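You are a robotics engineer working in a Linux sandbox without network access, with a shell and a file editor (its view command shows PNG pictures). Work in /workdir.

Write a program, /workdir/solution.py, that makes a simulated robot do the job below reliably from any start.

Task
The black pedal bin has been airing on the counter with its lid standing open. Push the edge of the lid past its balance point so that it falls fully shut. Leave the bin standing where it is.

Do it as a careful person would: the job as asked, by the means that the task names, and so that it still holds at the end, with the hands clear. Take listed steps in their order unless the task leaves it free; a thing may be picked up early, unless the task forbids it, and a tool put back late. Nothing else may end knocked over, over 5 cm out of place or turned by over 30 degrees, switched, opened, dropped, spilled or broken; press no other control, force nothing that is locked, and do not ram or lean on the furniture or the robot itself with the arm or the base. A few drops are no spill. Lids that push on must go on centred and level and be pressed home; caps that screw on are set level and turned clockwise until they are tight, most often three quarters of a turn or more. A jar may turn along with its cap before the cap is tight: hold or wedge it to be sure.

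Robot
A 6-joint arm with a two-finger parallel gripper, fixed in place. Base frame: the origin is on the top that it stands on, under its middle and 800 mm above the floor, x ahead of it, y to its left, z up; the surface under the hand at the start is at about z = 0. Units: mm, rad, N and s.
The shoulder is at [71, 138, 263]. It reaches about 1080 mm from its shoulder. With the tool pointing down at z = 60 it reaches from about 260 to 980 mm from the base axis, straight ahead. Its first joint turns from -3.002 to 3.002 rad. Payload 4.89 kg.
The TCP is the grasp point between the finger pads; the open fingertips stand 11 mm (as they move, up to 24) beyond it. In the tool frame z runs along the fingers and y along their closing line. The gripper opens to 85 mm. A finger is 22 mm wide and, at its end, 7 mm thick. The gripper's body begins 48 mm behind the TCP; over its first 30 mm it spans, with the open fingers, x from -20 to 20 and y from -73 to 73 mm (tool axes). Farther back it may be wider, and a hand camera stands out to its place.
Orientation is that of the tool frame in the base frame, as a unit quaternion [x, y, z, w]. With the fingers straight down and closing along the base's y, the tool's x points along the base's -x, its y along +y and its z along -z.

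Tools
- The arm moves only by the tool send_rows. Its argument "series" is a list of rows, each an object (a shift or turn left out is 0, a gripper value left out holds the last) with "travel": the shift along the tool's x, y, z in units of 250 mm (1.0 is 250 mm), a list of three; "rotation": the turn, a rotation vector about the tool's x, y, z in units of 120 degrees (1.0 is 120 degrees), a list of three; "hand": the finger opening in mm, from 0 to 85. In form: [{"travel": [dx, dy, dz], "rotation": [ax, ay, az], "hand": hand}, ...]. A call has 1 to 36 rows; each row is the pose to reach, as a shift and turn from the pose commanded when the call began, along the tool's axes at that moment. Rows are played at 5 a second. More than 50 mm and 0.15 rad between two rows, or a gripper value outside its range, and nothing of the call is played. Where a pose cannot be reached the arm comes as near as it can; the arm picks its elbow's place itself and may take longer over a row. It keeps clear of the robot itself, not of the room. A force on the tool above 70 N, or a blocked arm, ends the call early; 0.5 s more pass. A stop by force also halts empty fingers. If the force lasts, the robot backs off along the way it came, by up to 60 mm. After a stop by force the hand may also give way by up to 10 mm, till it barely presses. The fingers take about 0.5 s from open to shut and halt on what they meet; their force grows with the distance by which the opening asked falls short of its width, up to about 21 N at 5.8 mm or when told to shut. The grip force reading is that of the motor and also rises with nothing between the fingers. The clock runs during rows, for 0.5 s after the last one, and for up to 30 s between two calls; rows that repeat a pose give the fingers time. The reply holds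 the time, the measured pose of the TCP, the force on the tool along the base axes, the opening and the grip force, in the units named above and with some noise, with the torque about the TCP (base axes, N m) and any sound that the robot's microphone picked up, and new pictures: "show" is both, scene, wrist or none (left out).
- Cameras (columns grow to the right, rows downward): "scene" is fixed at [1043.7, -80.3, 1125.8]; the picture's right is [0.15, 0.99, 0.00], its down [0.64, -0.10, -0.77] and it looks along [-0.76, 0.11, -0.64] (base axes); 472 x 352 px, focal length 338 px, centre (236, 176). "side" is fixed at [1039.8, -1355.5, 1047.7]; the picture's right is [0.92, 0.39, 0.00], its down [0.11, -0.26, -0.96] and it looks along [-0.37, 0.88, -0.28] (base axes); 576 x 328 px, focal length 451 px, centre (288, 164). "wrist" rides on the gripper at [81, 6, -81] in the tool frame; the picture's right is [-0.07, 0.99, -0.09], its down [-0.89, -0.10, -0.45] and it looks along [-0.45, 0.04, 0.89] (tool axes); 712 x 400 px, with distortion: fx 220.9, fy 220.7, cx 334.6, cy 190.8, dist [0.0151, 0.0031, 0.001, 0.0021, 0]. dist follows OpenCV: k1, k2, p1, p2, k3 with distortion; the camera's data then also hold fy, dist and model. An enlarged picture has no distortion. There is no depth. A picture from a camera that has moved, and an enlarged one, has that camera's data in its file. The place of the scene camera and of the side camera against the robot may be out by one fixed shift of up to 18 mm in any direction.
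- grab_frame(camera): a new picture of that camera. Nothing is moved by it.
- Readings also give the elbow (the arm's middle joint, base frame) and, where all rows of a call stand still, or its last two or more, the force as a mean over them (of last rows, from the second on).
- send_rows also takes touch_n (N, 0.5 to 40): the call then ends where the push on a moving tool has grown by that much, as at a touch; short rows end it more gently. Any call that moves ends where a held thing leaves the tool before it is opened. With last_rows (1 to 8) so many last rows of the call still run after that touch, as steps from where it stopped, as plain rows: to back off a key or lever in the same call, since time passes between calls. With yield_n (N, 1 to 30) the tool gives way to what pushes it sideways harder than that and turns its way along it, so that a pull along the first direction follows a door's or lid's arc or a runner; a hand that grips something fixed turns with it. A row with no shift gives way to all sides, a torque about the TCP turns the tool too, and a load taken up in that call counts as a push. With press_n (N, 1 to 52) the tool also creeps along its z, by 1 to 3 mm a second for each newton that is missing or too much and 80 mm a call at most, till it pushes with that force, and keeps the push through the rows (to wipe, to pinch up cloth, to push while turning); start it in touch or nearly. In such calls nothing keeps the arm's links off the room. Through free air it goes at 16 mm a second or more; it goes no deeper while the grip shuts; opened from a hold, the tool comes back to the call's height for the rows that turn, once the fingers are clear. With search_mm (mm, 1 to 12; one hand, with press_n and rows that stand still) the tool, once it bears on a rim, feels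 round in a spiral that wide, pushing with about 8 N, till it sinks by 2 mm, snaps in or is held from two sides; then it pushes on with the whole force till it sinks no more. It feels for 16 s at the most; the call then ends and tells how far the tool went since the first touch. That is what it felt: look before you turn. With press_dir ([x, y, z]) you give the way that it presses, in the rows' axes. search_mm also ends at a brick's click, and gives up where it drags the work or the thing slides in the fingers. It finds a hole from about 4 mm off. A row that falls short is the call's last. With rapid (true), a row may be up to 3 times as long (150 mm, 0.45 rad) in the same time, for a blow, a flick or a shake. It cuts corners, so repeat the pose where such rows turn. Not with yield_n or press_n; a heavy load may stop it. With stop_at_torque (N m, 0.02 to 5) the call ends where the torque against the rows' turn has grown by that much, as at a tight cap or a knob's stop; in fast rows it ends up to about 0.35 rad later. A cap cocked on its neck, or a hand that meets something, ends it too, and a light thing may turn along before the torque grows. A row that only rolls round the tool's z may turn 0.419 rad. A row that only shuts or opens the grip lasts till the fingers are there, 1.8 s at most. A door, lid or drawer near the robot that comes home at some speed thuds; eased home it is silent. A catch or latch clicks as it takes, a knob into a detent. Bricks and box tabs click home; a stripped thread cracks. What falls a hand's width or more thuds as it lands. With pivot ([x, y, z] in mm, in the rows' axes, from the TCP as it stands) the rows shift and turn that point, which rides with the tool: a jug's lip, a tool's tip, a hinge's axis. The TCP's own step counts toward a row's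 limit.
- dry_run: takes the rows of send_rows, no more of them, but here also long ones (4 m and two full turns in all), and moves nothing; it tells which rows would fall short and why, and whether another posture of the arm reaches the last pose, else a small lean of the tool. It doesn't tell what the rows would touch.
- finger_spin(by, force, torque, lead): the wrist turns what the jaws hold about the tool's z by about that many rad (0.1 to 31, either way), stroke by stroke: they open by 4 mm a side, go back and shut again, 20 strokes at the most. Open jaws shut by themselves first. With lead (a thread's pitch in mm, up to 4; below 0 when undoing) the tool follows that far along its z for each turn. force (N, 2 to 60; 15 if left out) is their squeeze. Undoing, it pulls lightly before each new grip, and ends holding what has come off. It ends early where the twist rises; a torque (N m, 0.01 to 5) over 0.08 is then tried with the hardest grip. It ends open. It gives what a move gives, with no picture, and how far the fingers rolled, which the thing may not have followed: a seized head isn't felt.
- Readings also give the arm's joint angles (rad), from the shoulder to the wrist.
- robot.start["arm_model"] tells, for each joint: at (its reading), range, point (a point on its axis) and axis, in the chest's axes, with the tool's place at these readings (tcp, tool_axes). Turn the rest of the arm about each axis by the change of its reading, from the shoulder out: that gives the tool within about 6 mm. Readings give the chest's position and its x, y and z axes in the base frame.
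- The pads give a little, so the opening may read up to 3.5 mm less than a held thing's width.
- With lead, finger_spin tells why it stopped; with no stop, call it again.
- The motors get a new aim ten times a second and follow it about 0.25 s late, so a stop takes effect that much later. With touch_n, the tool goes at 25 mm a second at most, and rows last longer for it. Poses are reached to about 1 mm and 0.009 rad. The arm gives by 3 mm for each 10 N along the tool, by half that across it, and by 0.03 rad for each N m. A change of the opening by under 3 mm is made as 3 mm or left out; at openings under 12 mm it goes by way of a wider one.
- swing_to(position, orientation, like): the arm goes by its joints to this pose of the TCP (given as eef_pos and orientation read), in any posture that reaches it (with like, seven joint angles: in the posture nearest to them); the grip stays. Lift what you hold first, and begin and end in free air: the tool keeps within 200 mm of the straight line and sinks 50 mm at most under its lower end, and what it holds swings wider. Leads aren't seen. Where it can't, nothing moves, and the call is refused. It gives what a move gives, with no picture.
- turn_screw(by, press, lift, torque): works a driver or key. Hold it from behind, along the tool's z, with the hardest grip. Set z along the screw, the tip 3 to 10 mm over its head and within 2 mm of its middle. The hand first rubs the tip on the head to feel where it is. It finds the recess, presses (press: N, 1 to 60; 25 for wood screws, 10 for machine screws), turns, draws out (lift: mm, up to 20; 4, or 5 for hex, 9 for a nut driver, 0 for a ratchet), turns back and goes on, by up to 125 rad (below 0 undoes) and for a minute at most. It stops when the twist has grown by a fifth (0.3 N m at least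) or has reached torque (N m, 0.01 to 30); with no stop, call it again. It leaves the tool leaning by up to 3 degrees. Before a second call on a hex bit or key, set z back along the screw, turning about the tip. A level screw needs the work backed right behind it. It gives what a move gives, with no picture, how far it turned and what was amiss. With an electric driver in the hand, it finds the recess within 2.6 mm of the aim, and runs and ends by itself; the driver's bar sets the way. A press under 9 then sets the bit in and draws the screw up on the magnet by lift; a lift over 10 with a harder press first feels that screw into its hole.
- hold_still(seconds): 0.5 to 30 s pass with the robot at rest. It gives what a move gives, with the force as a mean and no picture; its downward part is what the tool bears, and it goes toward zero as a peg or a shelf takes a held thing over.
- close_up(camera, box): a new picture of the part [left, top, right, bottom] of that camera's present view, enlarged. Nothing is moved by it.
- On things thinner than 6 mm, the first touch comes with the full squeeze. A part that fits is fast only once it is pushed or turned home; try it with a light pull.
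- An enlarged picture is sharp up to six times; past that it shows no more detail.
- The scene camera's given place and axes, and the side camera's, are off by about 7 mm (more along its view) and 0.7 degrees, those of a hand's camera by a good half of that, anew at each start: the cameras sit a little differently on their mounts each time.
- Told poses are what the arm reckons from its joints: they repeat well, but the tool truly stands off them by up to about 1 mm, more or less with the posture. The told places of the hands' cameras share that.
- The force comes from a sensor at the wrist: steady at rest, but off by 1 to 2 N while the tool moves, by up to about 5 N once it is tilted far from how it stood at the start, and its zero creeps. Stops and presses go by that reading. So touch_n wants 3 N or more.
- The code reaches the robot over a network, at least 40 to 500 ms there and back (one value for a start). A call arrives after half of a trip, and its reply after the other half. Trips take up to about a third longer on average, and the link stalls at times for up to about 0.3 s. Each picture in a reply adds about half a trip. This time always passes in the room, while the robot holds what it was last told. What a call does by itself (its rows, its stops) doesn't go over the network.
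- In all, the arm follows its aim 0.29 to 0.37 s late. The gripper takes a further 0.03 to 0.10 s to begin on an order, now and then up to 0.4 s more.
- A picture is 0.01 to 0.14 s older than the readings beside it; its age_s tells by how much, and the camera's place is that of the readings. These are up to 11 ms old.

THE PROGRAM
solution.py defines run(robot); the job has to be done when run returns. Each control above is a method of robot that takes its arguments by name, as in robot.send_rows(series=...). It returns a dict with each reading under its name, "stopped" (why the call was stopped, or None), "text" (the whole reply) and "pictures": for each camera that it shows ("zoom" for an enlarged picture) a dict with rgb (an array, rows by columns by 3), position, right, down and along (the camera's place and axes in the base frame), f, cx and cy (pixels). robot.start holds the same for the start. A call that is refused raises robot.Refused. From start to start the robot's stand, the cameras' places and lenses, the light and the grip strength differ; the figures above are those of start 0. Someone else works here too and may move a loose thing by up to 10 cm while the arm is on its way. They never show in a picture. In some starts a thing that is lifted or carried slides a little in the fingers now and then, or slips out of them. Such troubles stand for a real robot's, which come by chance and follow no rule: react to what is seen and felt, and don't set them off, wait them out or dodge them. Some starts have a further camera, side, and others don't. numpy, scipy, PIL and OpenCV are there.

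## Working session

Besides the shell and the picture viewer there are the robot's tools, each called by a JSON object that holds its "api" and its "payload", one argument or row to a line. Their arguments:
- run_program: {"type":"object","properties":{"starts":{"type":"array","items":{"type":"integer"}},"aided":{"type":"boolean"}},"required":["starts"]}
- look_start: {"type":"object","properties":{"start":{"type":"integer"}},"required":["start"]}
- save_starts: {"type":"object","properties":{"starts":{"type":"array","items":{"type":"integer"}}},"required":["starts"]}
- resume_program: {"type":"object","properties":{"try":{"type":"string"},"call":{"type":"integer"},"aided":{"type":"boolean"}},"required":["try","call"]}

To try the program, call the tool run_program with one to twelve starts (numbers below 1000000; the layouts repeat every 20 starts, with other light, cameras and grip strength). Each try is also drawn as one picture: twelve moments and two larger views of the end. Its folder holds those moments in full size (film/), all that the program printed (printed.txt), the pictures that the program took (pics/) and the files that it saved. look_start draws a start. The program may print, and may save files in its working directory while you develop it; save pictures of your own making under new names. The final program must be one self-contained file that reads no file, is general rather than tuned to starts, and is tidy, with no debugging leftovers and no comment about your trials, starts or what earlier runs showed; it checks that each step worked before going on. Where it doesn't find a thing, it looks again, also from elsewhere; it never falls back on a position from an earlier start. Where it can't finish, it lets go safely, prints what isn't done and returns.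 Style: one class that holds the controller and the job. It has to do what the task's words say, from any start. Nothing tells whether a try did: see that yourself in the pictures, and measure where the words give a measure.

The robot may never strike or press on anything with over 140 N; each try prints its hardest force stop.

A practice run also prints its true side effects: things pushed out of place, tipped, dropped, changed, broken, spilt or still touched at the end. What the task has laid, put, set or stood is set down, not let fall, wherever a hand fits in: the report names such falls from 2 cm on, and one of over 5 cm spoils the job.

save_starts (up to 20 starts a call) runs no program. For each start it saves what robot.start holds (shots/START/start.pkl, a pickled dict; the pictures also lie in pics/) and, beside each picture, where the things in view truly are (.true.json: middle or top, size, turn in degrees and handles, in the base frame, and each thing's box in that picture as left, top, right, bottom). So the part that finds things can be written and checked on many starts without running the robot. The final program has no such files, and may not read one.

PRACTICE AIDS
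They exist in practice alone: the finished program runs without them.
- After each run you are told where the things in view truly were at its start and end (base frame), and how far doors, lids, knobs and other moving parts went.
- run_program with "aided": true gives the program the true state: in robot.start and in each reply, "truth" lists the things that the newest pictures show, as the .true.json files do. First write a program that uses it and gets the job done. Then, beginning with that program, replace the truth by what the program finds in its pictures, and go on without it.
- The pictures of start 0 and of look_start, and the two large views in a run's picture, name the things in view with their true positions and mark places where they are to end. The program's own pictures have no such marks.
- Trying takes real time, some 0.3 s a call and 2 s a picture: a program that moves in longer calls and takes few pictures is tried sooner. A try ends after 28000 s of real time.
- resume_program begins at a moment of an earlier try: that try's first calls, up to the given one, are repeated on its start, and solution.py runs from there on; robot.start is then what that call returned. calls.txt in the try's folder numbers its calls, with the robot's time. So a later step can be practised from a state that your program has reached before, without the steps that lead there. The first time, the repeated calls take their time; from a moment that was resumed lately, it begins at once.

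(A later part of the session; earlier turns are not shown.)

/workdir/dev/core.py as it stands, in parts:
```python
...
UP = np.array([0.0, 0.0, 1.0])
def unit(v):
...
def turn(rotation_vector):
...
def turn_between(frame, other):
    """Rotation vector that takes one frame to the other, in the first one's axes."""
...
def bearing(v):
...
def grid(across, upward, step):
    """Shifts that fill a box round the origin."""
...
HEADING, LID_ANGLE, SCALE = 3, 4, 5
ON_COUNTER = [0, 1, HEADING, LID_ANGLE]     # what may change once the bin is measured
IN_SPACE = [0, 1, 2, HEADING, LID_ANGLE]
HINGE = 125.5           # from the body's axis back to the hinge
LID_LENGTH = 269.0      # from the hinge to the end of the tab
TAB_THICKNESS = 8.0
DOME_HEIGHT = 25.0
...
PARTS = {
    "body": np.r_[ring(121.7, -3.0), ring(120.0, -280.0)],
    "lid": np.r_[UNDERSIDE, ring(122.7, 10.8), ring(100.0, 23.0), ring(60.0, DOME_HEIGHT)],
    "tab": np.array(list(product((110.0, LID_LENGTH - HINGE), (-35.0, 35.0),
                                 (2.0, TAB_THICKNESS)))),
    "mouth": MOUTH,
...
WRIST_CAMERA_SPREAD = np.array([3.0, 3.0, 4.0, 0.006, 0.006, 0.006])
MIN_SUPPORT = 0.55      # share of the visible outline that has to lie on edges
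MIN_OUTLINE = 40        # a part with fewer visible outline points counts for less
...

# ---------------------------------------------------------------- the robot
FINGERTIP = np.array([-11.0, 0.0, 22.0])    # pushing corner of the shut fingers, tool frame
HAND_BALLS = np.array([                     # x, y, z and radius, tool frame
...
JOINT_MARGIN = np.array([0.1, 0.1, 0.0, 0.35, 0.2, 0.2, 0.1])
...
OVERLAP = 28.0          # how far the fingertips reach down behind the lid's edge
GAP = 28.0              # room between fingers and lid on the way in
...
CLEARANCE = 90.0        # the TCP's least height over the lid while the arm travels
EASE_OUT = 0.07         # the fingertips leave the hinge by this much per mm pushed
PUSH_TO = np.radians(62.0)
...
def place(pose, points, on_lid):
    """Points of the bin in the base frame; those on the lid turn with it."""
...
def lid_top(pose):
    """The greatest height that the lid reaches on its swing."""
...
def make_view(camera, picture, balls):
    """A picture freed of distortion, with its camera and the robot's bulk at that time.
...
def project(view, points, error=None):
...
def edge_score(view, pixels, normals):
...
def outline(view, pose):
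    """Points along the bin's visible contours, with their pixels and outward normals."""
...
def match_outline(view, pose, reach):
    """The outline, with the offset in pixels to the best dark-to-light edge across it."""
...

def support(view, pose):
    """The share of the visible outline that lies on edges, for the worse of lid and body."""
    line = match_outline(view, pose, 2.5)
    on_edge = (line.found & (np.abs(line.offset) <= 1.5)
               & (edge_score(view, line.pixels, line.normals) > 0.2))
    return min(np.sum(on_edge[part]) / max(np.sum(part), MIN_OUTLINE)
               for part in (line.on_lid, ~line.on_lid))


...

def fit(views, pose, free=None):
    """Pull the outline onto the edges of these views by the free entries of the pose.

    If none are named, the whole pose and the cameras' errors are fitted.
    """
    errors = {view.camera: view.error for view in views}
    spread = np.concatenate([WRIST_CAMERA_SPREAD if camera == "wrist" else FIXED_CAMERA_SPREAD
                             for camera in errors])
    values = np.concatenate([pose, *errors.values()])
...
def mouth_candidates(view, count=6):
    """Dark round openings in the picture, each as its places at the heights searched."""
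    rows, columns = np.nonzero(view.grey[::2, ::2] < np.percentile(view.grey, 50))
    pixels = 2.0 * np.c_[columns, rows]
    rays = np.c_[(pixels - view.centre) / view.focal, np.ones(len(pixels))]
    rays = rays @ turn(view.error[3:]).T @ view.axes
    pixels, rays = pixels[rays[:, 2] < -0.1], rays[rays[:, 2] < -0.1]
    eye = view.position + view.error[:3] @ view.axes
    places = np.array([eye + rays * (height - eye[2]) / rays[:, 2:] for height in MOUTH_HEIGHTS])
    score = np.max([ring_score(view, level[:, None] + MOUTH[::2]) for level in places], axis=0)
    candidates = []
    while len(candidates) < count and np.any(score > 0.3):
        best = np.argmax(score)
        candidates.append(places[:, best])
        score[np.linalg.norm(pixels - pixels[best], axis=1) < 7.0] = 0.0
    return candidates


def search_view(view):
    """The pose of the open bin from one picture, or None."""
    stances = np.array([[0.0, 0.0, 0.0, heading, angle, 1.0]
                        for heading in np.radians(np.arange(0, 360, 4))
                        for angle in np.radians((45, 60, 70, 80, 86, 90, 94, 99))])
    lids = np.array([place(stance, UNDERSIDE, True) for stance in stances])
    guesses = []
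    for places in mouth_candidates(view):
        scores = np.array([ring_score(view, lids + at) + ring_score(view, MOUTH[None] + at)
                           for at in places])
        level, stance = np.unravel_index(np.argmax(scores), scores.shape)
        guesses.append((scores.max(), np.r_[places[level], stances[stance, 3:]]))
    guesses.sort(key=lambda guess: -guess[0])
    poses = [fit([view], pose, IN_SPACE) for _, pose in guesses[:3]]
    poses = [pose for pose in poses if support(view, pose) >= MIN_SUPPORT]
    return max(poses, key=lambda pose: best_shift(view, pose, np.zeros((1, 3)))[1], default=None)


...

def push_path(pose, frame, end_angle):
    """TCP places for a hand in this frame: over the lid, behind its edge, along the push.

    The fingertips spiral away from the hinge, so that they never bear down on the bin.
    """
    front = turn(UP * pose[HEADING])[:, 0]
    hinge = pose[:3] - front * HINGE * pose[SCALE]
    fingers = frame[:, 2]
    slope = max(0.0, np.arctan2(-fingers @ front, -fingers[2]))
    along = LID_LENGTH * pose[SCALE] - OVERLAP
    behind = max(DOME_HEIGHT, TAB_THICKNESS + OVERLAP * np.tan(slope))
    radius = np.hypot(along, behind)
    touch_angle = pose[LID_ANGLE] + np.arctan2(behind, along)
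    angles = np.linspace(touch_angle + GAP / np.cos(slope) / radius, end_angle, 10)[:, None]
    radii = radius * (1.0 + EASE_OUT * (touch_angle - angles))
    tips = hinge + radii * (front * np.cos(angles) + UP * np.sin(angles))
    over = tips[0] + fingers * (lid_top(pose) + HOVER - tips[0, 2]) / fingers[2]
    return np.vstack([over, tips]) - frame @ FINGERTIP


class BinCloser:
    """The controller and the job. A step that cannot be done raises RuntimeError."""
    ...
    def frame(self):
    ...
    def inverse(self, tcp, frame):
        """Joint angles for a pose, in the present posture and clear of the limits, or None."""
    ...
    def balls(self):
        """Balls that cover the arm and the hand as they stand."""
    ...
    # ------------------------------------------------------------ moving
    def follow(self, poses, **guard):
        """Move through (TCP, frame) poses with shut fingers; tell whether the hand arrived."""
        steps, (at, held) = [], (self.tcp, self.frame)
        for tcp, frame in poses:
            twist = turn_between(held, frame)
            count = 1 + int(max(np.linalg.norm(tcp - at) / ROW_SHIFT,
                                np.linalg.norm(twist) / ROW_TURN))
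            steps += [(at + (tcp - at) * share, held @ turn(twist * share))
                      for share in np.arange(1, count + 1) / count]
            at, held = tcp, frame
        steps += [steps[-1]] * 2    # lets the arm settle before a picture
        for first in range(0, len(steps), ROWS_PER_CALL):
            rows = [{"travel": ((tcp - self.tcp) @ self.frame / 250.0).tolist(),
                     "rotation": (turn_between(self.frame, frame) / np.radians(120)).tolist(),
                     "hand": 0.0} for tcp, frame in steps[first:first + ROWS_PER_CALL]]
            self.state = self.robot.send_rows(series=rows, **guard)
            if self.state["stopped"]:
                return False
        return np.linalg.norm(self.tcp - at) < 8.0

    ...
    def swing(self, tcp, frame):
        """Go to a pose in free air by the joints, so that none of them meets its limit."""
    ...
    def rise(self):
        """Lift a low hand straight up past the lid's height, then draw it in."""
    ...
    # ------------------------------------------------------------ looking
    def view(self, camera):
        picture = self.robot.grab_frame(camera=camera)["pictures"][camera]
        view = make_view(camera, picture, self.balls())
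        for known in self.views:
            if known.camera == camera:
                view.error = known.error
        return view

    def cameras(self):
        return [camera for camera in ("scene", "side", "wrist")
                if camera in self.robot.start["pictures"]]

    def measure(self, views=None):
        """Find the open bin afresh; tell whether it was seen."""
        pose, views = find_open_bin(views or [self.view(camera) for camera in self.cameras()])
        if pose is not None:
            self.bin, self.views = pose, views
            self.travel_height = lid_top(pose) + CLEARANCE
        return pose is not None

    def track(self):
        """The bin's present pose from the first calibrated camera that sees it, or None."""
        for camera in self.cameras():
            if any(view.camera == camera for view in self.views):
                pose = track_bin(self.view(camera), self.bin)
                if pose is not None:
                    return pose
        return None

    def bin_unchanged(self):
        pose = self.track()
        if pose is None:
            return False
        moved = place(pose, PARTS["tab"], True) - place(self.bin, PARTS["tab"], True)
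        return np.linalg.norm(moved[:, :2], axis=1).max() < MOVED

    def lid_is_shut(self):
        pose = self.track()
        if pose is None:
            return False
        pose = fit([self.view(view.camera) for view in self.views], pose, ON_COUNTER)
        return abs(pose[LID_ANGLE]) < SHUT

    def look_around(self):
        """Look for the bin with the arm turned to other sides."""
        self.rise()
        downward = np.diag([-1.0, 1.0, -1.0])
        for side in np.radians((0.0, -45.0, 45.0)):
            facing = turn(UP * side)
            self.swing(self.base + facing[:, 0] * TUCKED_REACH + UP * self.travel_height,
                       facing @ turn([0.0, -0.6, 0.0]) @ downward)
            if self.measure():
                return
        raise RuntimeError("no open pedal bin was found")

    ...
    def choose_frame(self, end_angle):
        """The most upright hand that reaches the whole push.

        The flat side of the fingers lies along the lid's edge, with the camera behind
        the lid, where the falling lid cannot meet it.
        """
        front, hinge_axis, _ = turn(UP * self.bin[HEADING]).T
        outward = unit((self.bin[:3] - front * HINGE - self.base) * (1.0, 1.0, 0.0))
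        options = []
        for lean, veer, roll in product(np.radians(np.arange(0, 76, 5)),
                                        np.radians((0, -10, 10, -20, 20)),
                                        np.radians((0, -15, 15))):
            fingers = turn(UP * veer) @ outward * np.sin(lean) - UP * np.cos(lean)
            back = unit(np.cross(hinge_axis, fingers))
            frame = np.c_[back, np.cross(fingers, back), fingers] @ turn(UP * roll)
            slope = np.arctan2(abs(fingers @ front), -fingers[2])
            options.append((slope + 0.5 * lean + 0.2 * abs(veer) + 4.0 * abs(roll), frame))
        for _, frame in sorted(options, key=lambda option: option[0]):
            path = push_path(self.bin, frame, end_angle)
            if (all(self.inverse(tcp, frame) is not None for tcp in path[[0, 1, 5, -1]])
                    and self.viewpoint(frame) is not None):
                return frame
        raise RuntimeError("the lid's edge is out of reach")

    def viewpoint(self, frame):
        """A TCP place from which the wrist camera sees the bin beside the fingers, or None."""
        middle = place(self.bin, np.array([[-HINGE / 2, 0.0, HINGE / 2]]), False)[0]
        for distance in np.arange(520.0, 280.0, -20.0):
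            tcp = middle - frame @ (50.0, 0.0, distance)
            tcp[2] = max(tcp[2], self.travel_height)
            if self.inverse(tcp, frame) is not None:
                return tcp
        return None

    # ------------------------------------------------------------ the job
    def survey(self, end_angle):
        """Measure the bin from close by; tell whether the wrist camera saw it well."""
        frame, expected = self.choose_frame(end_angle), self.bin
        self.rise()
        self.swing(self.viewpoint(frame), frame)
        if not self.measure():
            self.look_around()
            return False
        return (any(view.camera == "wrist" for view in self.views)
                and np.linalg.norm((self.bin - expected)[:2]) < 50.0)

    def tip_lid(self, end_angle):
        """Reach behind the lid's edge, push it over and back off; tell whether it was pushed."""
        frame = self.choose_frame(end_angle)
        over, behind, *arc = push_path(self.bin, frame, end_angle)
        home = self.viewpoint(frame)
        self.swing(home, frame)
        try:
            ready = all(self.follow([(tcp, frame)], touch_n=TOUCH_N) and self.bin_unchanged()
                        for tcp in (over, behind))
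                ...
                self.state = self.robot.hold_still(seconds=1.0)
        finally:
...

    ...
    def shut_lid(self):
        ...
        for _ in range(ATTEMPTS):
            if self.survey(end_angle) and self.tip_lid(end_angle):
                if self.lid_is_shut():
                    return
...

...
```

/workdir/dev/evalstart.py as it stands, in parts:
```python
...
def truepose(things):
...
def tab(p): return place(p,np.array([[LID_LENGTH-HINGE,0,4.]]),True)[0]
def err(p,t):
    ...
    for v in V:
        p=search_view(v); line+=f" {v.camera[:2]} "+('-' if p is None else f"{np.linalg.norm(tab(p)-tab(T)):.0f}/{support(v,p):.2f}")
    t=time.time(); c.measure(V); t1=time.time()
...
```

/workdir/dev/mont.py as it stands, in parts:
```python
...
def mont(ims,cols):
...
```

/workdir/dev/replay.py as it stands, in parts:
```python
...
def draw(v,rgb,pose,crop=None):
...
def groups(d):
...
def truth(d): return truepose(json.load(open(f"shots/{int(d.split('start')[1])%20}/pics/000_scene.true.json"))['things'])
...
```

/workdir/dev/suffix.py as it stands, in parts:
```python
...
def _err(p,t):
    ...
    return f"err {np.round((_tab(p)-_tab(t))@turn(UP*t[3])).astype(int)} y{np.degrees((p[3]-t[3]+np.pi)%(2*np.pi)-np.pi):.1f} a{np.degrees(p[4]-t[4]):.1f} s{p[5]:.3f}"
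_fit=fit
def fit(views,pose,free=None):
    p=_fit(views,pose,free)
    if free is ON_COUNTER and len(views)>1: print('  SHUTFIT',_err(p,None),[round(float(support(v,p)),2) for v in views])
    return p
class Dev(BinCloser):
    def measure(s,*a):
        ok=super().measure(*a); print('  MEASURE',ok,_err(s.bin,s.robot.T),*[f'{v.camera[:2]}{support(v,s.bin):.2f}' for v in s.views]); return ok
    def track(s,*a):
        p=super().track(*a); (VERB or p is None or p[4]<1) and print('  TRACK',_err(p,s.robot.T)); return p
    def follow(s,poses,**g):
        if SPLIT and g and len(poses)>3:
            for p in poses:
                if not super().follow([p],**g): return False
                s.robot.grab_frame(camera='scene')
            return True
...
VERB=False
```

View /workdir/dev/a.png

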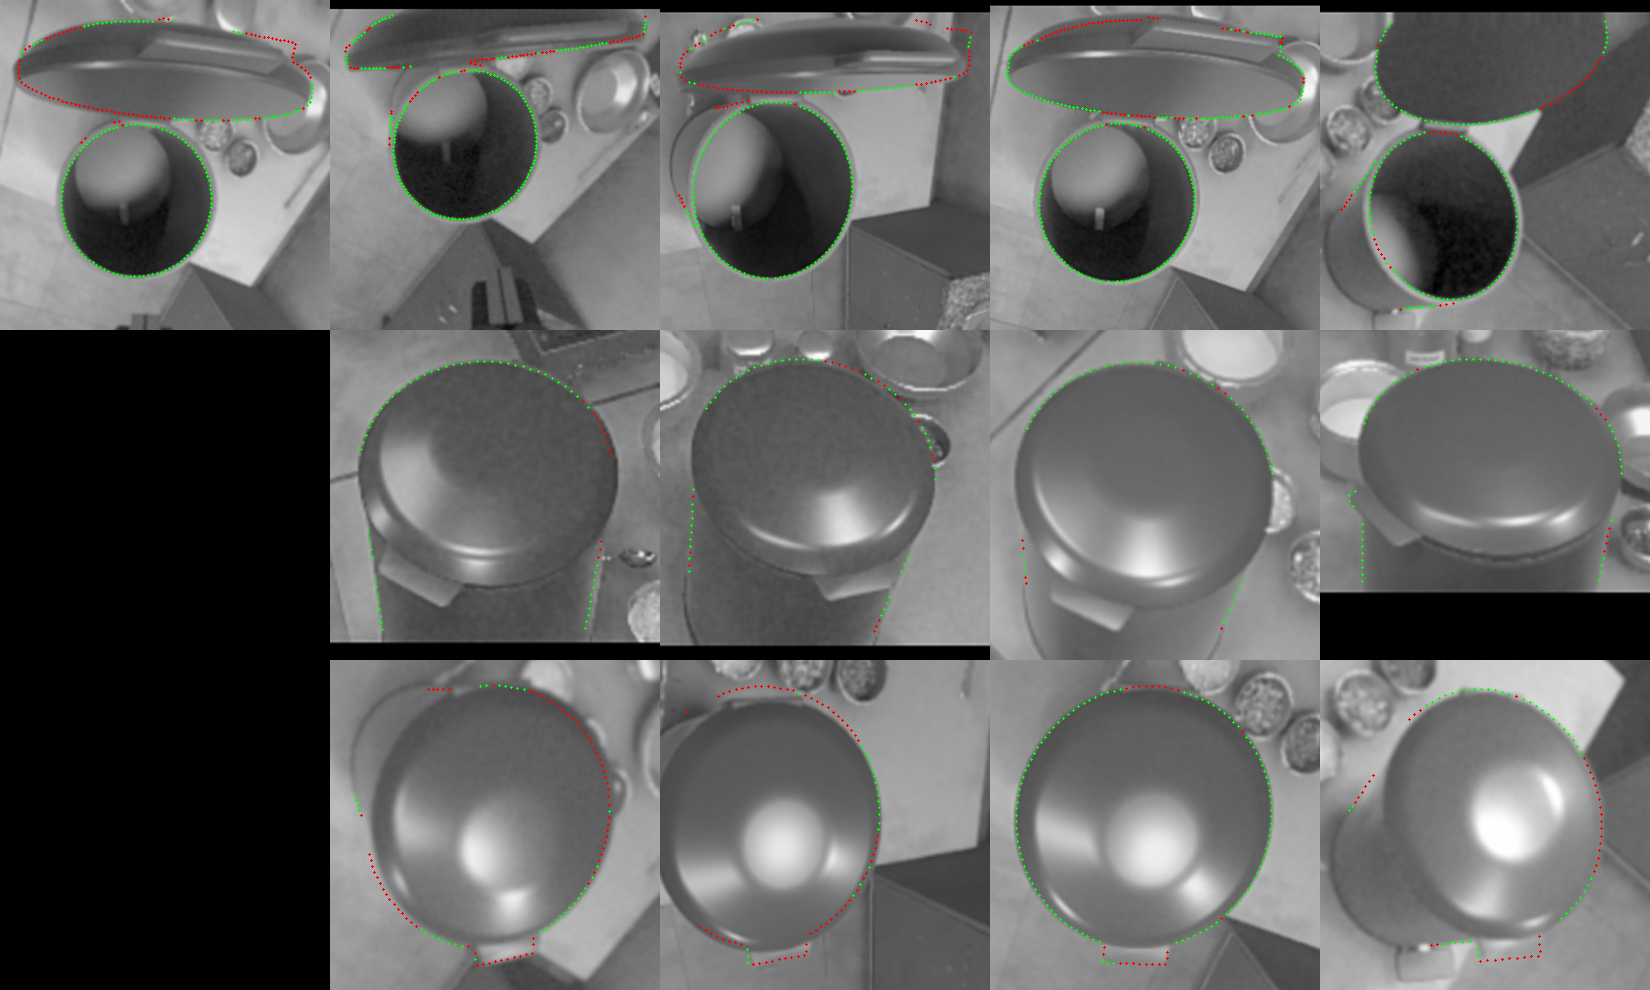

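```bash
cd /workdir; python3 - <<'E'
s=open('dev/core.py').read()
def rep(a,b):
    global s
    assert s.count(a)==1,a
    s=s.replace(a,b)
def between(a,b,new):
    global s
    i=s.index(a);j=s.index(b,i); s=s[:i]+new+s[j:]
between('def support(','def fit(','''def support(views, pose, unseen=0.0):
    """The shares of the lid's and of the body's outline that lie on edges in these views.

    Where little of a part is visible, the points that it lacks count as unseen says.
    """
    hits, counts = np.zeros(2), np.zeros(2)
    for view in views:
        line = match_outline(view, pose, 2.5)
        on_edge = (line.found & (np.abs(line.offset) <= 1.5)
                   & (edge_score(view, line.pixels, line.normals) > 0.2))
        parts = np.array([line.on_lid, ~line.on_lid])
        hits += np.sum(parts & on_edge, axis=1)
        counts += np.sum(parts, axis=1)
    lacking = np.maximum(MIN_OUTLINE - counts, 0.0)
    return (hits + unseen * lacking) / (counts + lacking)


def evidence(view, pose, shifts):
    """For each shift of the bin, the outline that lies on edges less the one that doesn't."""
    line = outline(view, pose)
    pixels = project(view, place(pose, line.points, line.on_lid) + shifts[..., None, :])
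    return np.sum(edge_score(view, pixels, line.normals) - 0.45, axis=-1)


''')
between('    poses = [pose for pose in poses if support','def push_path(','''    poses = [pose for pose in poses if support([view], pose).min() >= CLEAR_MATCH]
    return max(poses, key=lambda pose: evidence(view, pose, np.zeros(3)), default=None)


def find_open_bin(views):
    """The pose of the open bin and the views that agree on it, or None and no views."""
    shifts = grid(54, 54, 6)
    for first in views:
        pose = search_view(first)
        if pose is None:
            continue
        agreeing = [first]
        for view in views:
            if view is not first:
                shift = shifts[np.argmax(evidence(view, pose, shifts))]
                own = fit([view], np.r_[pose[:3] + shift, pose[3:]], IN_SPACE)
                if support([view], own)[BODY] >= CLEAR_MATCH:
                    view.error = view.error + np.r_[view.axes @ (pose - own)[:3], 0.0, 0.0, 0.0]
                    agreeing.append(view)
        pose = fit(agreeing, pose)
        agreeing = [view for view in agreeing if support([view], pose)[BODY] >= FAIR_MATCH]
        if agreeing:
            return pose, agreeing
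    return None, []


def lid_angle(views, pose):
    """The angle of the lid of a bin that stands near this pose, or None if it isn't seen."""
    shifts, guesses = grid(120, 0, 5), []
    for angle in np.radians(np.arange(0, 100, 5)):
        guess = pose.copy()
        guess[LID_ANGLE] = angle
        total = sum(evidence(view, guess, shifts) for view in views)
        guess[:3] += shifts[np.argmax(total)]
        guesses.append((total.max(), guess))
    found = fit(views, max(guesses, key=lambda guess: guess[0])[1], ON_COUNTER)
    return found[LID_ANGLE] if support(views, found)[LID] >= FAIR_MATCH else None


''')
between('MIN_SUPPORT =','\n# ---------------------------------------------------------------- the robot','''LID, BODY = 0, 1
CLEAR_MATCH = 0.62      # share of the outline on edges that it takes to find the bin
FAIR_MATCH = 0.5        # and to confirm it
MIN_OUTLINE = 40        # fewest visible outline points that a part is judged by
SHUT = np.radians(4.0)  # the lid's angle cannot be told from zero below this
''')
between('    def bin_unchanged','    def look_around','''    def bin_unchanged(self):
        """Whether what the fixed cameras see past the arm still fits the measured bin."""
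        views = [self.view(known.camera) for known in self.views if known.camera != "wrist"]
        return support(views, self.bin, unseen=1.0).min() >= FAIR_MATCH

    def lid_is_shut(self):
        """Look whether the lid lies flat; a lid that doesn't gets time and a second look."""
        for _ in range(2):
            angle = lid_angle([self.view(known.camera) for known in self.views], self.bin)
            if angle is not None and abs(angle) < SHUT:
                return True
            self.state = self.robot.hold_still(seconds=1.0)
        return False

''')
between('    def track(self)','    def bin_unchanged','')
rep('''np.array([[-HINGE / 2, 0.0, HINGE / 2]]), False)[0]
        for distance in np.arange(520.0, 280.0, -20.0):
            tcp = middle - frame @ (50.0, 0.0, distance)''','''np.array([[-0.6 * HINGE, 0.0, HINGE]]), False)[0]
        for distance in np.arange(440.0, 200.0, -20.0):
            tcp = middle - frame[:, 2] * distance''')
open('dev/core.py','w').write(s)
s=open('dev/suffix.py').read()
between('_fit=fit','    def follow(','''_fit=fit
def fit(views,pose,free=None):
    p=_fit(views,pose,free)
    if free is ON_COUNTER: print(f'  SHUTFIT {np.degrees(p[4]):.1f}',np.round(support(views,p),2))
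    return p
class Dev(BinCloser):
    def measure(s,*a):
        ok=super().measure(*a)
        if VERB or not a: print('  MEASURE',ok,_err(s.bin,s.robot.T),*[f'{v.camera[:2]}{np.round(support([v],s.bin),2)}' for v in s.views])
        return ok
    def bin_unchanged(s):
        ok=super().bin_unchanged()
        if not ok: print('  CHANGED')
        return ok
''')
open('dev/suffix.py','w').write(s)
s=open('dev/evalstart.py').read()
rep("{support(v,p):.2f}","{support([v],p).min():.2f}")
open('dev/evalstart.py','w').write(s)
E
cat > dev/evalruns.py <<'E'
import sys;sys.path.insert(0,'dev')
from replay import *
import core,copy
rng=np.random.default_rng(0)
for d in sys.argv[1:]:
    c,G=groups(d); T=truth(d); k=[i for i,g in enumerate(G) if i and g[-1].camera=='wrist'][0]
    log=pickle.load(open(d+'/log.pkl','rb')); names=[n for n,_ in log]; W={};H=[]
    for i,(n,rep) in enumerate(log):
        if 'eef_pos' in rep: c.state=rep
        for cam,pic in rep.get('pictures',{}).items():
            if 'hold_still' in names[:i]: W.setdefault(cam,make_view(cam,pic,c.balls()))
            elif 'touch_n' in c.state.get('_kw',{}) and cam=='scene' and len(H)<2: H.append(make_view(cam,pic,c.balls()))
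    line=d.split('start')[1]
    V=[copy.copy(v) for v in G[k] if v.camera!='side']
    p,A=find_open_bin(V); E={v.camera:v.error for v in A}
    line+=f' {err(p,T)} '+' '.join(f'{v.camera[:2]}{np.round(support([v],p),2)}' for v in A)
    a=lid_angle(A,p); line+=f' open {a and np.degrees(a):.0f}'
    if H:
        for v in H: v.error=E['scene']
        line+=f' | unch {min(support([v],p,1).min() for v in H):.2f} moved15/25 '+'/'.join(f'{max(support([H[-1]],p+np.r_[m*np.cos(t),m*np.sin(t),0,0,0,0],1).min() for t in np.arange(8)*np.pi/4):.2f}' for m in (15,25))
    if W:
        fp=[v.camera for v in W.values() if search_view(v) is not None]
        W=[v for v in W.values() if v.camera in E]
        for v in W: v.error=E[v.camera]
        a=lid_angle(W,p); q=p.copy();q[4]=0;q=fit(W,q,ON_COUNTER)
        line+=f' | shut {None if a is None else round(np.degrees(a),1)} {support(W,q)[0]:.2f} FP{fp}'
    print(line,flush=True)
E
export OMP_NUM_THREADS=1; ls -d runs/006* | xargs -n6 -P2 python3 dev/evalruns.py | sort -n
```

```text
102 [-3  0  3] y0 a0 sc[0.92 0.91] wr[0.77 0.92] open 94 | unch 0.90 moved15/25 0.42/0.26 | shut 0.1 0.91 FP[]
103 [ 0  3 -5] y-0 a0 sc[0.88 0.8 ] wr[0.76 0.86] open 92 | unch 0.84 moved15/25 0.48/0.31 | shut 0.2 0.72 FP[]
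104 [ 5  8 -2] y-1 a1 sc[0.89 0.94] wr[0.71 0.9 ] open 90 | unch 0.88 moved15/25 0.34/0.31 | shut 0.8 0.78 FP[]
106 [-2  3 -3] y-0 a-0 sc[0.93 0.88] wr[0.75 0.95] open 94 | unch 0.87 moved15/25 0.36/0.26 | shut 0.6 0.84 FP[]
107 [-2 -3 -1] y-1 a0 sc[0.84 0.86] wr[0.62 1.  ] open 95 | unch 0.77 moved15/25 0.38/0.24 | shut 1.0 0.86 FP[]
108 [ 7 -2 -5] y0 a0 sc[0.8  0.86] wr[0.9  0.98] open 89 | unch 0.84 moved15/25 0.41/0.30 | shut 0.6 0.88 FP[]
109 [-6  3 -1] y0 a1 sc[0.89 0.86] wr[0.82 0.91] open 95 | unch 0.84 moved15/25 0.53/0.34 | shut 0.7 0.87 FP[]
110 [-4  7  2] y-1 a0 sc[0.84 0.84] wr[0.59 0.97] open 95
111 [-6  5 -7] y-0 a1 sc[0.94 0.93] wr[0.78 0.85] open 95 | unch 0.92 moved15/25 0.46/0.29 | shut -0.6 0.81 FP[]
112 [-7  3 -4] y-0 a-0 sc[1.   0.92] wr[0.92 0.96] open 94 | unch 0.90 moved15/25 0.61/0.48 | shut 0.4 0.78 FP[]
114 [-4  6 -7] y-0 a-1 sc[0.91 0.84] wr[0.67 0.71] open 86 | unch 0.84 moved15/25 0.43/0.33 | shut 0.7 0.93 FP[]
117 [ 0  1 -4] y-0 a0 sc[0.96 0.91] wr[0.76 0.77] open 94 | unch 0.91 moved15/25 0.44/0.30 | shut 0.7 0.88 FP[]
```

```bash
cd /workdir; python3 - <<'E'
s=open('dev/core.py').read()
def rep(a,b):
    global s
    assert s.count(a)==1,a
    s=s.replace(a,b)
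def between(a,b,new):
    global s
    i=s.index(a);j=s.index(b,i); s=s[:i]+new+s[j:]
rep('''np.ones(len(pixels))]
    rays = rays @ turn(view.error[3:]).T @ view.axes
''','''np.ones(len(pixels))] @ view.axes
''')
rep("    eye = view.position + view.error[:3] @ view.axes\n","    eye = view.position\n")
between('    def view(self','    def cameras','''    def look(self, camera):
        picture = self.robot.grab_frame(camera=camera)["pictures"][camera]
        return make_view(camera, picture, self.balls())

    def look_again(self, known):
        """A new view from the camera of a known one, with the error fitted there."""
        view = self.look(known.camera)
        view.error = known.error
        return view

''')
rep("[self.view(camera) for","[self.look(camera) for")
s=s.replace("self.view(known.camera)","self.look_again(known)")
rep('''    def viewpoint(self, frame):
        """A TCP place from which the wrist camera sees the bin beside the fingers, or None."""
        middle = place(self.bin, np.array([[-0.6 * HINGE, 0.0, HINGE]]), False)[0]''','''    def viewpoint(self, frame, ahead=0.0):
        """A TCP place from which the wrist camera sees the bin beside the fingers, or None."""
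        middle = place(self.bin, np.array([[ahead - 0.6 * HINGE, 0.0, HINGE]]), False)[0]''')
between('    def survey(','    def tip_lid','''    def survey(self, end_angle):
        """Measure the bin from close by, and from other spots if it is hidden or has moved."""
        self.rise()
        for ahead in (0.0, 40.0, 80.0):
            frame, expected = self.choose_frame(end_angle), self.bin
            spot = self.viewpoint(frame, ahead)
            if spot is None:
                continue
            self.swing(spot, frame)
            if not self.measure():
                self.look_around()
            elif (any(view.camera == "wrist" for view in self.views)
                  and np.linalg.norm((self.bin - expected)[:2]) < IN_VIEW):
                return

''')
rep('''            if self.survey(end_angle) and self.tip_lid(end_angle):''','''            self.survey(end_angle)
            if self.tip_lid(end_angle):''')
rep("SHUT = np","IN_VIEW = 60.0          # a bin further than this from where the hand aims needs a new look\nSHUT = np")
open('dev/core.py','w').write(s)
E
cat > dev/clear.py <<'E'
import sys;sys.path.insert(0,'dev')
from evalstart import *
PX={0:((393,137),(470,222)),1:((655,72),(930,34)),2:((1174,93),(1405,95)),3:((1598,100),(1836,75)),4:((253,441),(470,451)),5:((722,458),(942,450)),6:((1158,447),(1390,431)),7:((1652,422),(1885,444)),8:((315,790),(470,845)),9:((715,770),(942,792)),10:((1313,820),(1414,880)),11:((1733,776),(1885,805)),12:((230,83),(470,98)),13:((727,88),(942,122)),14:((1115,116),(1310,73)),15:((1772,93),(1885,170)),16:((190,455),(391,436)),17:((640,450),(802,391)),18:((1133,449),(1360,433)),19:((1788,463),(1885,540))}
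def shelf(i):
    p=pickle.load(open(f'shots/{i}/start.pkl','rb'))['pictures']['scene'];o=[]
    for u,v in PX[i]:
        r=p['along']+p['right']*(u%472-p['cx'])/p['f']+p['down']*(v%352-p['cy'])/p['f'];o.append(p['position']+r*(656-p['position'][2])/r[2])
    t=unit(o[1]-o[0]);return o[0],t,np.cross(UP,t)
class Sim(BinCloser):
    def follow(s,poses,**g):
        at,held=s.tcp,s.frame
        for tcp,fr in poses:
            tw=turn_between(held,fr);n=1+int(np.linalg.norm(tcp-at)/30)
            for k in range(1,n+1):
                p=at+(tcp-at)*k/n;F=held@turn(tw*k/n)
                m=JOINT_MARGIN.copy();JOINT_MARGIN[:]=0;q=s.inverse(p,F);JOINT_MARGIN[:]=m
                if q is None: s.bad+=1;q=s.joints
                s.state={'eef_pos':p,'orientation':Rotation.from_matrix(F).as_quat(),'joint angles':q,'stopped':None}
                s.B.append((s.phase,np.r_[s.balls(),[[*(p+F@(90,0,-90)),35]],[[*(p+F@(-65,0,-130)),35]]]))
            at,held=tcp,fr
        return True
    def measure(s,v=None): s.bin=s.T;s.views=[SimpleNamespace(camera='wrist')];s.travel_height=lid_top(s.T)+CLEARANCE;return True
    def bin_unchanged(s): s.phase+=1;return True
def check(s,T,o,t,n):
    r=SimpleNamespace(start=s);c=Sim(r);r.hold_still=lambda **k:c.state;c.T=T;c.B=[];c.bad=0;c.phase=0
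    c.measure();c.survey(PUSH_TO);c.tip_lid(PUSH_TO)
    B=np.vstack([b for _,b in c.B]);L=np.c_[(B[:,:3]-o)@t,(B[:,:3]-o)@n,B[:,2]]
    ds=(np.linalg.norm(L-np.clip(L,(0,0,540),(720,200,800)),axis=1)-B[:,3]).min(); dw=(170-L[:,1]-B[:,3]).min()
    lid=place(T,np.r_[PARTS['lid'],PARTS['tab'],[[143.5,0,8]]],True);dl=[]
    for ph in (0,1):
        A=np.vstack([b for p,b in c.B if p==ph]);dl.append(round((np.linalg.norm(A[:,None,:3]-lid,axis=2)-A[:,3:]).min()))
    return round(ds),round(dw),*dl,c.bad
if __name__=='__main__':
  for i in range(int(sys.argv[1]),20,2):
    o,t,n=shelf(i);T=truepose(json.load(open(f'shots/{i}/pics/000_scene.true.json'))['things'])
    print(i,'tab-shelf',round((o-tab(T))@n),'base',round(o@n),[check(pickle.load(open(f'shots/{i+b}/start.pkl','rb')),T,o,t,n) for b in (0,20,5040)],flush=True)
E
export OMP_NUM_THREADS=1; echo "(shelf, wall, lid in travel, lid going in, unreachable)"; echo 0 1 | xargs -n1 -P2 python3 dev/clear.py | sort -n
echo 0 1 | xargs -n1 -P2 python3 dev/evalstart.py > dev/e0.txt; wc -l dev/e0.txt; grep -E "sc -|si -| [0-9]{3}/|NONE|(sc|si) [0-9]+/0\.[67]|all \[[^]]*[2-9][0-9]" dev/e0.txt | cut -c1-90 | sort -n
```

```text
(shelf, wall, lid in travel, lid going in, unreachable)
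0 tab-shelf 342 base 418 [(232, 363, 52, 27, 0), (222, 363, 29, 27, 0), (222, 363, 29, 27, 0)]
1 tab-shelf 346 base 450 [(179, 349, 42, 6, 0), (150, 42, 42, 6, 0), (180, 350, 42, 6, 0)]
2 tab-shelf 302 base 476 [(120, 290, 46, 27, 0), (120, 290, 46, 27, 0), (120, 290, 46, 27, 0)]
3 tab-shelf 327 base 453 [(200, 370, 36, 8, 0), (200, 353, 36, 8, 0), (179, 329, 38, 10, 0)]
4 tab-shelf 296 base 458 [(110, 280, 51, 27, 0), (110, 280, 51, 27, 0), (110, 280, 51, 27, 0)]
5 tab-shelf 291 base 375 [(79, 249, 62, 27, 0), (79, 249, 62, 27, 0), (79, 249, 62, 27, 0)]
6 tab-shelf 275 base 433 [(99, 269, 46, 21, 0), (99, 269, 46, 21, 0), (99, 269, 46, 21, 0)]
7 tab-shelf 278 base 483 [(108, 278, 50, 27, 0), (108, 278, 50, 27, 0), (108, 278, 50, 27, 0)]
8 tab-shelf 358 base 465 [(253, 382, 48, 27, 0), (253, 382, 48, 27, 0), (253, 382, 48, 27, 0)]
9 tab-shelf 318 base 485 [(197, 317, 43, 27, 0), (114, 65, 43, 27, 0), (197, 366, 43, 27, 0)]
10 tab-shelf 275 base 464 [(110, 280, 51, 27, 0), (81, 46, 51, 27, 0), (110, 280, 51, 27, 0)]
11 tab-shelf 334 base 662 [(187, 357, 54, 25, 0), (187, 357, 54, 25, 0), (187, 357, 54, 25, 0)]
12 tab-shelf 314 base 484 [(148, 62, 43, 7, 0), (148, 318, 43, 7, 0), (148, 62, 43, 7, 0)]
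13 tab-shelf 235 base 459 [(55, 40, 52, 27, 0), (55, 225, 52, 27, 0), (55, 225, 52, 27, 0)]
14 tab-shelf 386 base 458 [(192, 317, 41, 19, 0), (237, 384, 41, 19, 0), (135, 213, 41, 19, 0)]
15 tab-shelf 306 base 468 [(150, 320, 52, 27, 0), (150, 320, 52, 27, 0), (150, 320, 52, 27, 0)]
16 tab-shelf 320 base 479 [(129, 299, 52, 27, 0), (129, 299, 52, 27, 0), (129, 66, 52, 27, 0)]
17 tab-shelf 328 base 458 [(181, 351, 39, 13, 0), (181, 328, 39, 13, 0), (181, 196, 39, 13, 0)]
18 tab-shelf 419 base 539 [(259, 427, 42, 19, 0), (259, 429, 42, 19, 0), (259, 429, 42, 19, 0)]
19 tab-shelf 332 base 418 [(175, 342, 47, 27, 0), (94, 21, 47, 27, 0), (93, 21, 47, 27, 0)]
60 dev/e0.txt
9: sc 19/0.92 si - wr 11/0.78 | all [ 0 -3 -6] y1 a0 1.001 3 1.9s 0.3s lean 15 slope -5 [ 
10: sc 8/0.79 si 14/0.80 wr 10/0.68 | all [-5 -1 -2] y0 a-0 1.001 3 1.8s 0.3s lean 10 slop
19: sc 8/0.84 si 10/0.66 wr - | all [-7  0  4] y0 a0 1.002 3 1.3s 0.6s lean 10 slope -5 [ 
29: sc 23/0.68 si 13/0.89 wr - | all [ 6 -3  9] y0 a-0 1.001 3 1.4s 0.4s lean 15 slope -7 
39: sc 24/0.66 si 15/0.89 wr - | all [-8  2 10] y0 a-0 1.002 3 1.4s 0.3s lean 10 slope -5 
5040: sc 12/0.74 si 19/0.73 wr - | all [2 3 7] y-0 a-0 1.001 3 1.6s 0.1s lean 0 slope 0 [4
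5059: sc 8/0.77 si 7/0.71 wr - | all [  2   6 -36] y0 a0 1.007 3 1.5s 0.3s lean 5 slope -3
```

```bash
cd /workdir; cat > dev/show3.py <<'E'
import sys;sys.path.insert(0,'dev')
from replay import *
ims=[]
for i in (5059,39):
    s=pickle.load(open(f'shots/{i}/start.pkl','rb'));c=BinCloser(SimpleNamespace(start=s));T=truth(f'start{i}')
    V=[make_view(k,s['pictures'][k],c.balls()) for k in c.cameras()]
    p,A=find_open_bin(V)
    for v in V: ims.append(draw(v,None,p,330));print(i,v.camera,np.round(support([v],p),2),np.round(v.error[:3]),np.round(v.error[3:],3))
Image.fromarray(mont(ims,3)).save('dev/a.png')
E
python3 dev/show3.py
```

```text
5059 scene [0.77 0.88] [ 2. 13. 24.] [-0.009  0.001 -0.001]
5059 side [0.71 0.9 ] [-4. 37. -8.] [-0.002  0.001 -0.002]
5059 wrist [0.1 0.8] [ 1.  1. -6.] [-0.001 -0.006 -0.003]
39 scene [0.64 0.95] [ 1.  5. -2.] [-0.008 -0.005  0.   ]
39 side [0.96 0.89] [-2. -5.  2.] [-0.006  0.001  0.004]
39 wrist [0.   0.65] [-0. -0. -0.] [ 0.002 -0.001  0.   ]
```

View /workdir/dev/a.png

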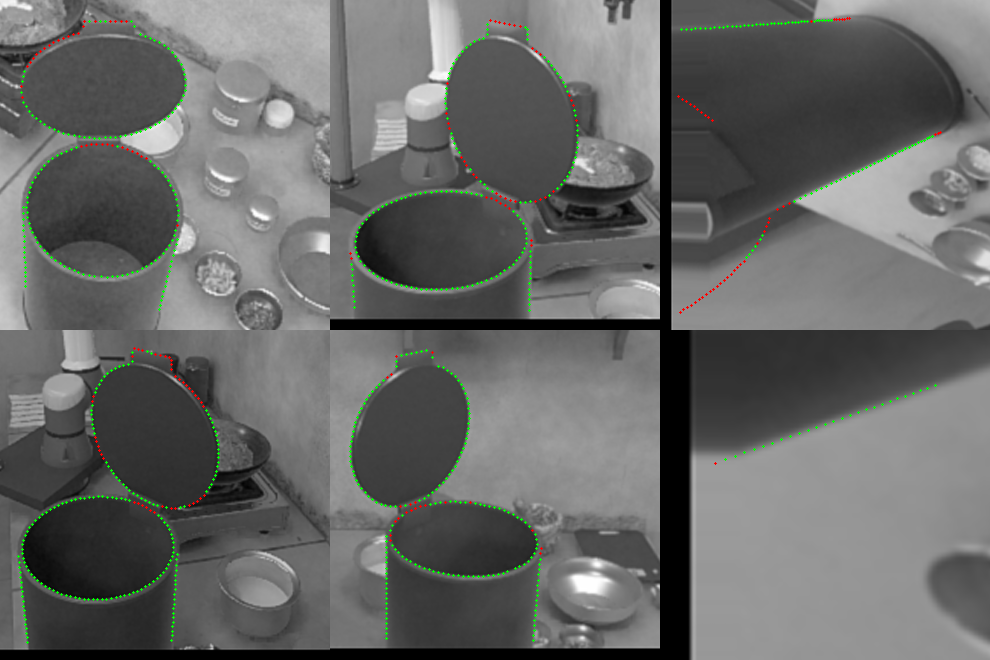

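```bash
cd /workdir; python3 - <<'E'
s=open('dev/core.py').read()
def rep(a,b):
    global s
    assert s.count(a)==1,a
    s=s.replace(a,b)
def between(a,b,new):
    global s
    i=s.index(a);j=s.index(b,i); s=s[:i]+new+s[j:]
between('LID, BODY = 0, 1','MIN_OUTLINE =','''# Shares of the lid's and of the body's outline that have to lie on edges:
CLEAR_MATCH = (0.62, 0.62)  # to trust one picture alone
FAIR_MATCH = (0.5, 0.5)     # to take up a guess, or to confirm a known pose
PART_MATCH = (0.3, 0.6)     # for a picture to back up another
''')
rep("if support([view], pose).min() >= CLEAR_MATCH]","if all(support([view], pose) >= FAIR_MATCH)]")
rep("if support([view], own)[BODY] >= CLEAR_MATCH:","if all(support([view], own) >= PART_MATCH):")
rep('''if support([view], pose)[BODY] >= FAIR_MATCH]
        if agreeing:''','''if all(support([view], pose) >= PART_MATCH)]
        if len(agreeing) > 1 or all(support(agreeing, pose) >= CLEAR_MATCH):''')
rep("support(views, found)[LID] >= FAIR_MATCH","support(views, found)[0] >= FAIR_MATCH[0]")
rep("return support(views, self.bin, unseen=1.0).min() >= FAIR_MATCH","return all(support(views, self.bin, unseen=1.0) >= FAIR_MATCH)")
rep('''    for first in views:
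        pose = search_view(first)''','''    for first in views:
        for view in views:
            view.error = np.zeros(6)
        pose = search_view(first)''')
rep("view.error = view.error + np.r_[view.axes @ (pose - own)[:3], 0.0, 0.0, 0.0]","view.error = np.r_[view.axes @ (pose - own)[:3], 0.0, 0.0, 0.0]")
between('    slope = max(0.0, np.arctan2','    radii =','''    slope = np.clip(pose[LID_ANGLE] - np.arctan2(-fingers[2], -fingers @ front), 0.0, 0.85)
    along = LID_LENGTH * pose[SCALE] - OVERLAP
    behind = max(DOME_HEIGHT, TAB_THICKNESS + OVERLAP * np.tan(slope))
    radius, lag = np.hypot(along, behind), np.arctan2(behind, along)
    touch_angle = pose[LID_ANGLE] + lag
    run_up = GAP / np.cos(slope + lag + EASE_OUT)
    angles = np.linspace(touch_angle + run_up / radius, end_angle, 10)[:, None]
''')
between('        """The most upright hand','        for _, frame in sorted','''        """The hand's frame, as near to the wanted slope as reaching the whole push allows.

        The flat side of the fingers lies along the lid's edge, with the camera behind
        the lid, where the falling lid cannot meet it. The hand leans out from the robot
        for reach, but little to the side, so that the wrist stays on the way to the bin.
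        """
        front, hinge_axis, _ = turn(UP * self.bin[HEADING]).T
        facing = turn(UP * bearing(self.bin[:3] - front * HINGE - self.base))
        options = []
        for lean, aside, roll in product(np.radians(np.arange(0, 76, 5)),
                                         np.radians(np.arange(-15, 16, 5)),
                                         np.radians((0, -15, 15))):
            fingers = facing @ turn([0.0, -lean, 0.0]) @ turn([aside, 0.0, 0.0]) @ -UP
            back = unit(np.cross(hinge_axis, fingers))
            frame = np.c_[back, np.cross(fingers, back), fingers] @ turn(UP * roll)
            slope = np.arctan2(-fingers @ front, -fingers[2])
            cost = abs(slope - SLOPE) + 0.5 * np.arccos(-fingers[2]) + 4.0 * abs(roll)
            options.append((cost, frame))
''')
rep("EASE_OUT = ","SLOPE = np.radians(15.0)    # the hand leans over the bin, away from what is behind the lid\nEASE_OUT = ")
open('dev/core.py','w').write(s)
s=open('dev/clear.py').read()
rep("return round(ds),round(dw),","b=c.B[0][1];d0=(170-(b[:,:3]-o)@n-b[:,3]).min()\n    return round(ds),f'{dw:.0f}/{d0:.0f}',")
rep("'tab-shelf',round((o-tab(T))@n),'base',round(o@n),","")
open('dev/clear.py','w').write(s)
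E
export OMP_NUM_THREADS=1; echo "(shelf, wall min/at start, lid in travel, lid going in, unreachable)"; echo 0 1 | xargs -n1 -P2 python3 dev/clear.py | sort -n | tr -d "',"
echo 0 1 | xargs -n1 -P2 python3 dev/evalstart.py > dev/e0.txt; wc -l dev/e0.txt; grep -E "sc -|si -| [0-9]{3}/|NONE|all \[[^]]*[2-9][0-9]" dev/e0.txt | cut -c1-80 | sort -n; cat dev/core.py dev/suffix.py > solution.py
```

```text
(shelf, wall min/at start, lid in travel, lid going in, unreachable)
0 [(239 343/384 44 20 0) (222 344/369 29 20 0) (222 344/370 29 20 0)]
1 [(163 333/408 46 7 0) (143 42/42 46 7 0) (163 333/367 46 7 0)]
2 [(144 312/312 40 19 0) (144 314/389 40 19 0) (144 314/388 40 19 0)]
3 [(159 329/405 41 10 0) (159 329/370 41 10 0) (159 310/362 41 10 0)]
4 [(137 307/419 39 23 0) (137 293/293 39 23 0) (137 307/403 39 23 0)]
5 [(119 268/268 49 21 0) (119 273/273 49 21 0) (119 289/403 49 21 0)]
6 [(122 276/276 43 18 0) (122 292/356 43 18 0) (122 292/406 43 18 0)]
7 [(138 308/448 42 20 0) (138 308/355 42 20 0) (138 308/400 42 20 0)]
8 [(261 382/420 47 27 0) (261 382/430 46 27 0) (261 382/398 46 27 0)]
9 [(206 317/317 43 27 0) (120 65/65 43 27 0) (206 370/370 43 27 0)]
10 [(139 299/299 42 21 0) (100 46/46 42 21 0) (139 309/387 42 21 0)]
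11 [(203 373/690 46 18 0) (203 373/591 46 18 0) (203 373/509 46 18 0)]
12 [(136 62/62 48 8 0) (136 306/342 48 8 0) (136 62/62 48 8 0)]
13 [(77 40/40 42 20 0) (80 250/361 42 20 0) (80 250/309 42 20 0)]
14 [(171 304/317 43 20 0) (208 362/391 43 20 0) (135 213/213 43 20 0)]
15 [(173 343/389 41 23 0) (173 343/402 41 23 0) (173 343/427 41 23 0)]
16 [(152 322/435 46 23 0) (152 322/434 46 23 0) (152 66/66 46 23 0)]
17 [(160 330/378 43 14 0) (160 304/338 43 14 0) (160 196/196 43 14 0)]
18 [(240 397/452 45 21 0) (240 410/496 45 21 0) (240 409/455 45 21 0)]
19 [(205 345/365 46 28 0) (116 21/21 46 28 0) (115 21/21 42 27 0)]
60 dev/e0.txt
12: sc 2/0.85 si 13/0.95 wr 709/0.52 | all [ -5  10 -15] y-0 a0 1.002 2 1.5s 0.2
19: sc 8/0.84 si 10/0.66 wr 302/0.50 | all [-3  7  9] y0 a0 0.995 2 1.3s 0.3s le
21: sc 18/0.91 si 14/0.93 wr 731/0.57 | all [ 2 -9  7] y-0 a-0 0.995 2 1.1s 0.2s
30: sc 21/0.92 si 17/0.80 wr 536/0.55 | all [ 7 -1  7] y-0 a-0 1.002 2 1.2s 0.2s
5059: sc 8/0.77 si 7/0.71 wr - | all [  2   6 -36] y0 a0 1.007 2 1.5s 0.4s lean 
```

```bash
cd /workdir; python3 - <<'E'
s=open('dev/core.py').read()
a='''        pose = fit(agreeing, pose)
        agreeing = [view for view in agreeing if all(support([view], pose) >= PART_MATCH)]
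'''
assert a in s
s=s.replace(a,'''        fitted = 0
        while agreeing and len(agreeing) != fitted:     # fit anew if a view drops out
            pose, fitted = fit(agreeing, pose), len(agreeing)
            agreeing = [view for view in agreeing if all(support([view], pose) >= PART_MATCH)]
''')
open('dev/core.py','w').write(s)
E
export OMP_NUM_THREADS=1; echo 0 1 | xargs -n1 -P2 python3 dev/evalstart.py > dev/e0.txt; wc -l dev/e0.txt; grep -E "^5059|NONE|all \[[^]]*[2-9][0-9]" dev/e0.txt | cut -c1-80 | sort -n; cat dev/core.py dev/suffix.py > solution.py
```

```text
60 dev/e0.txt
5059: sc 8/0.77 si 7/0.71 wr - | all [0 1 2] y0 a0 1.002 2 1.5s 0.4s lean 21 slo
```

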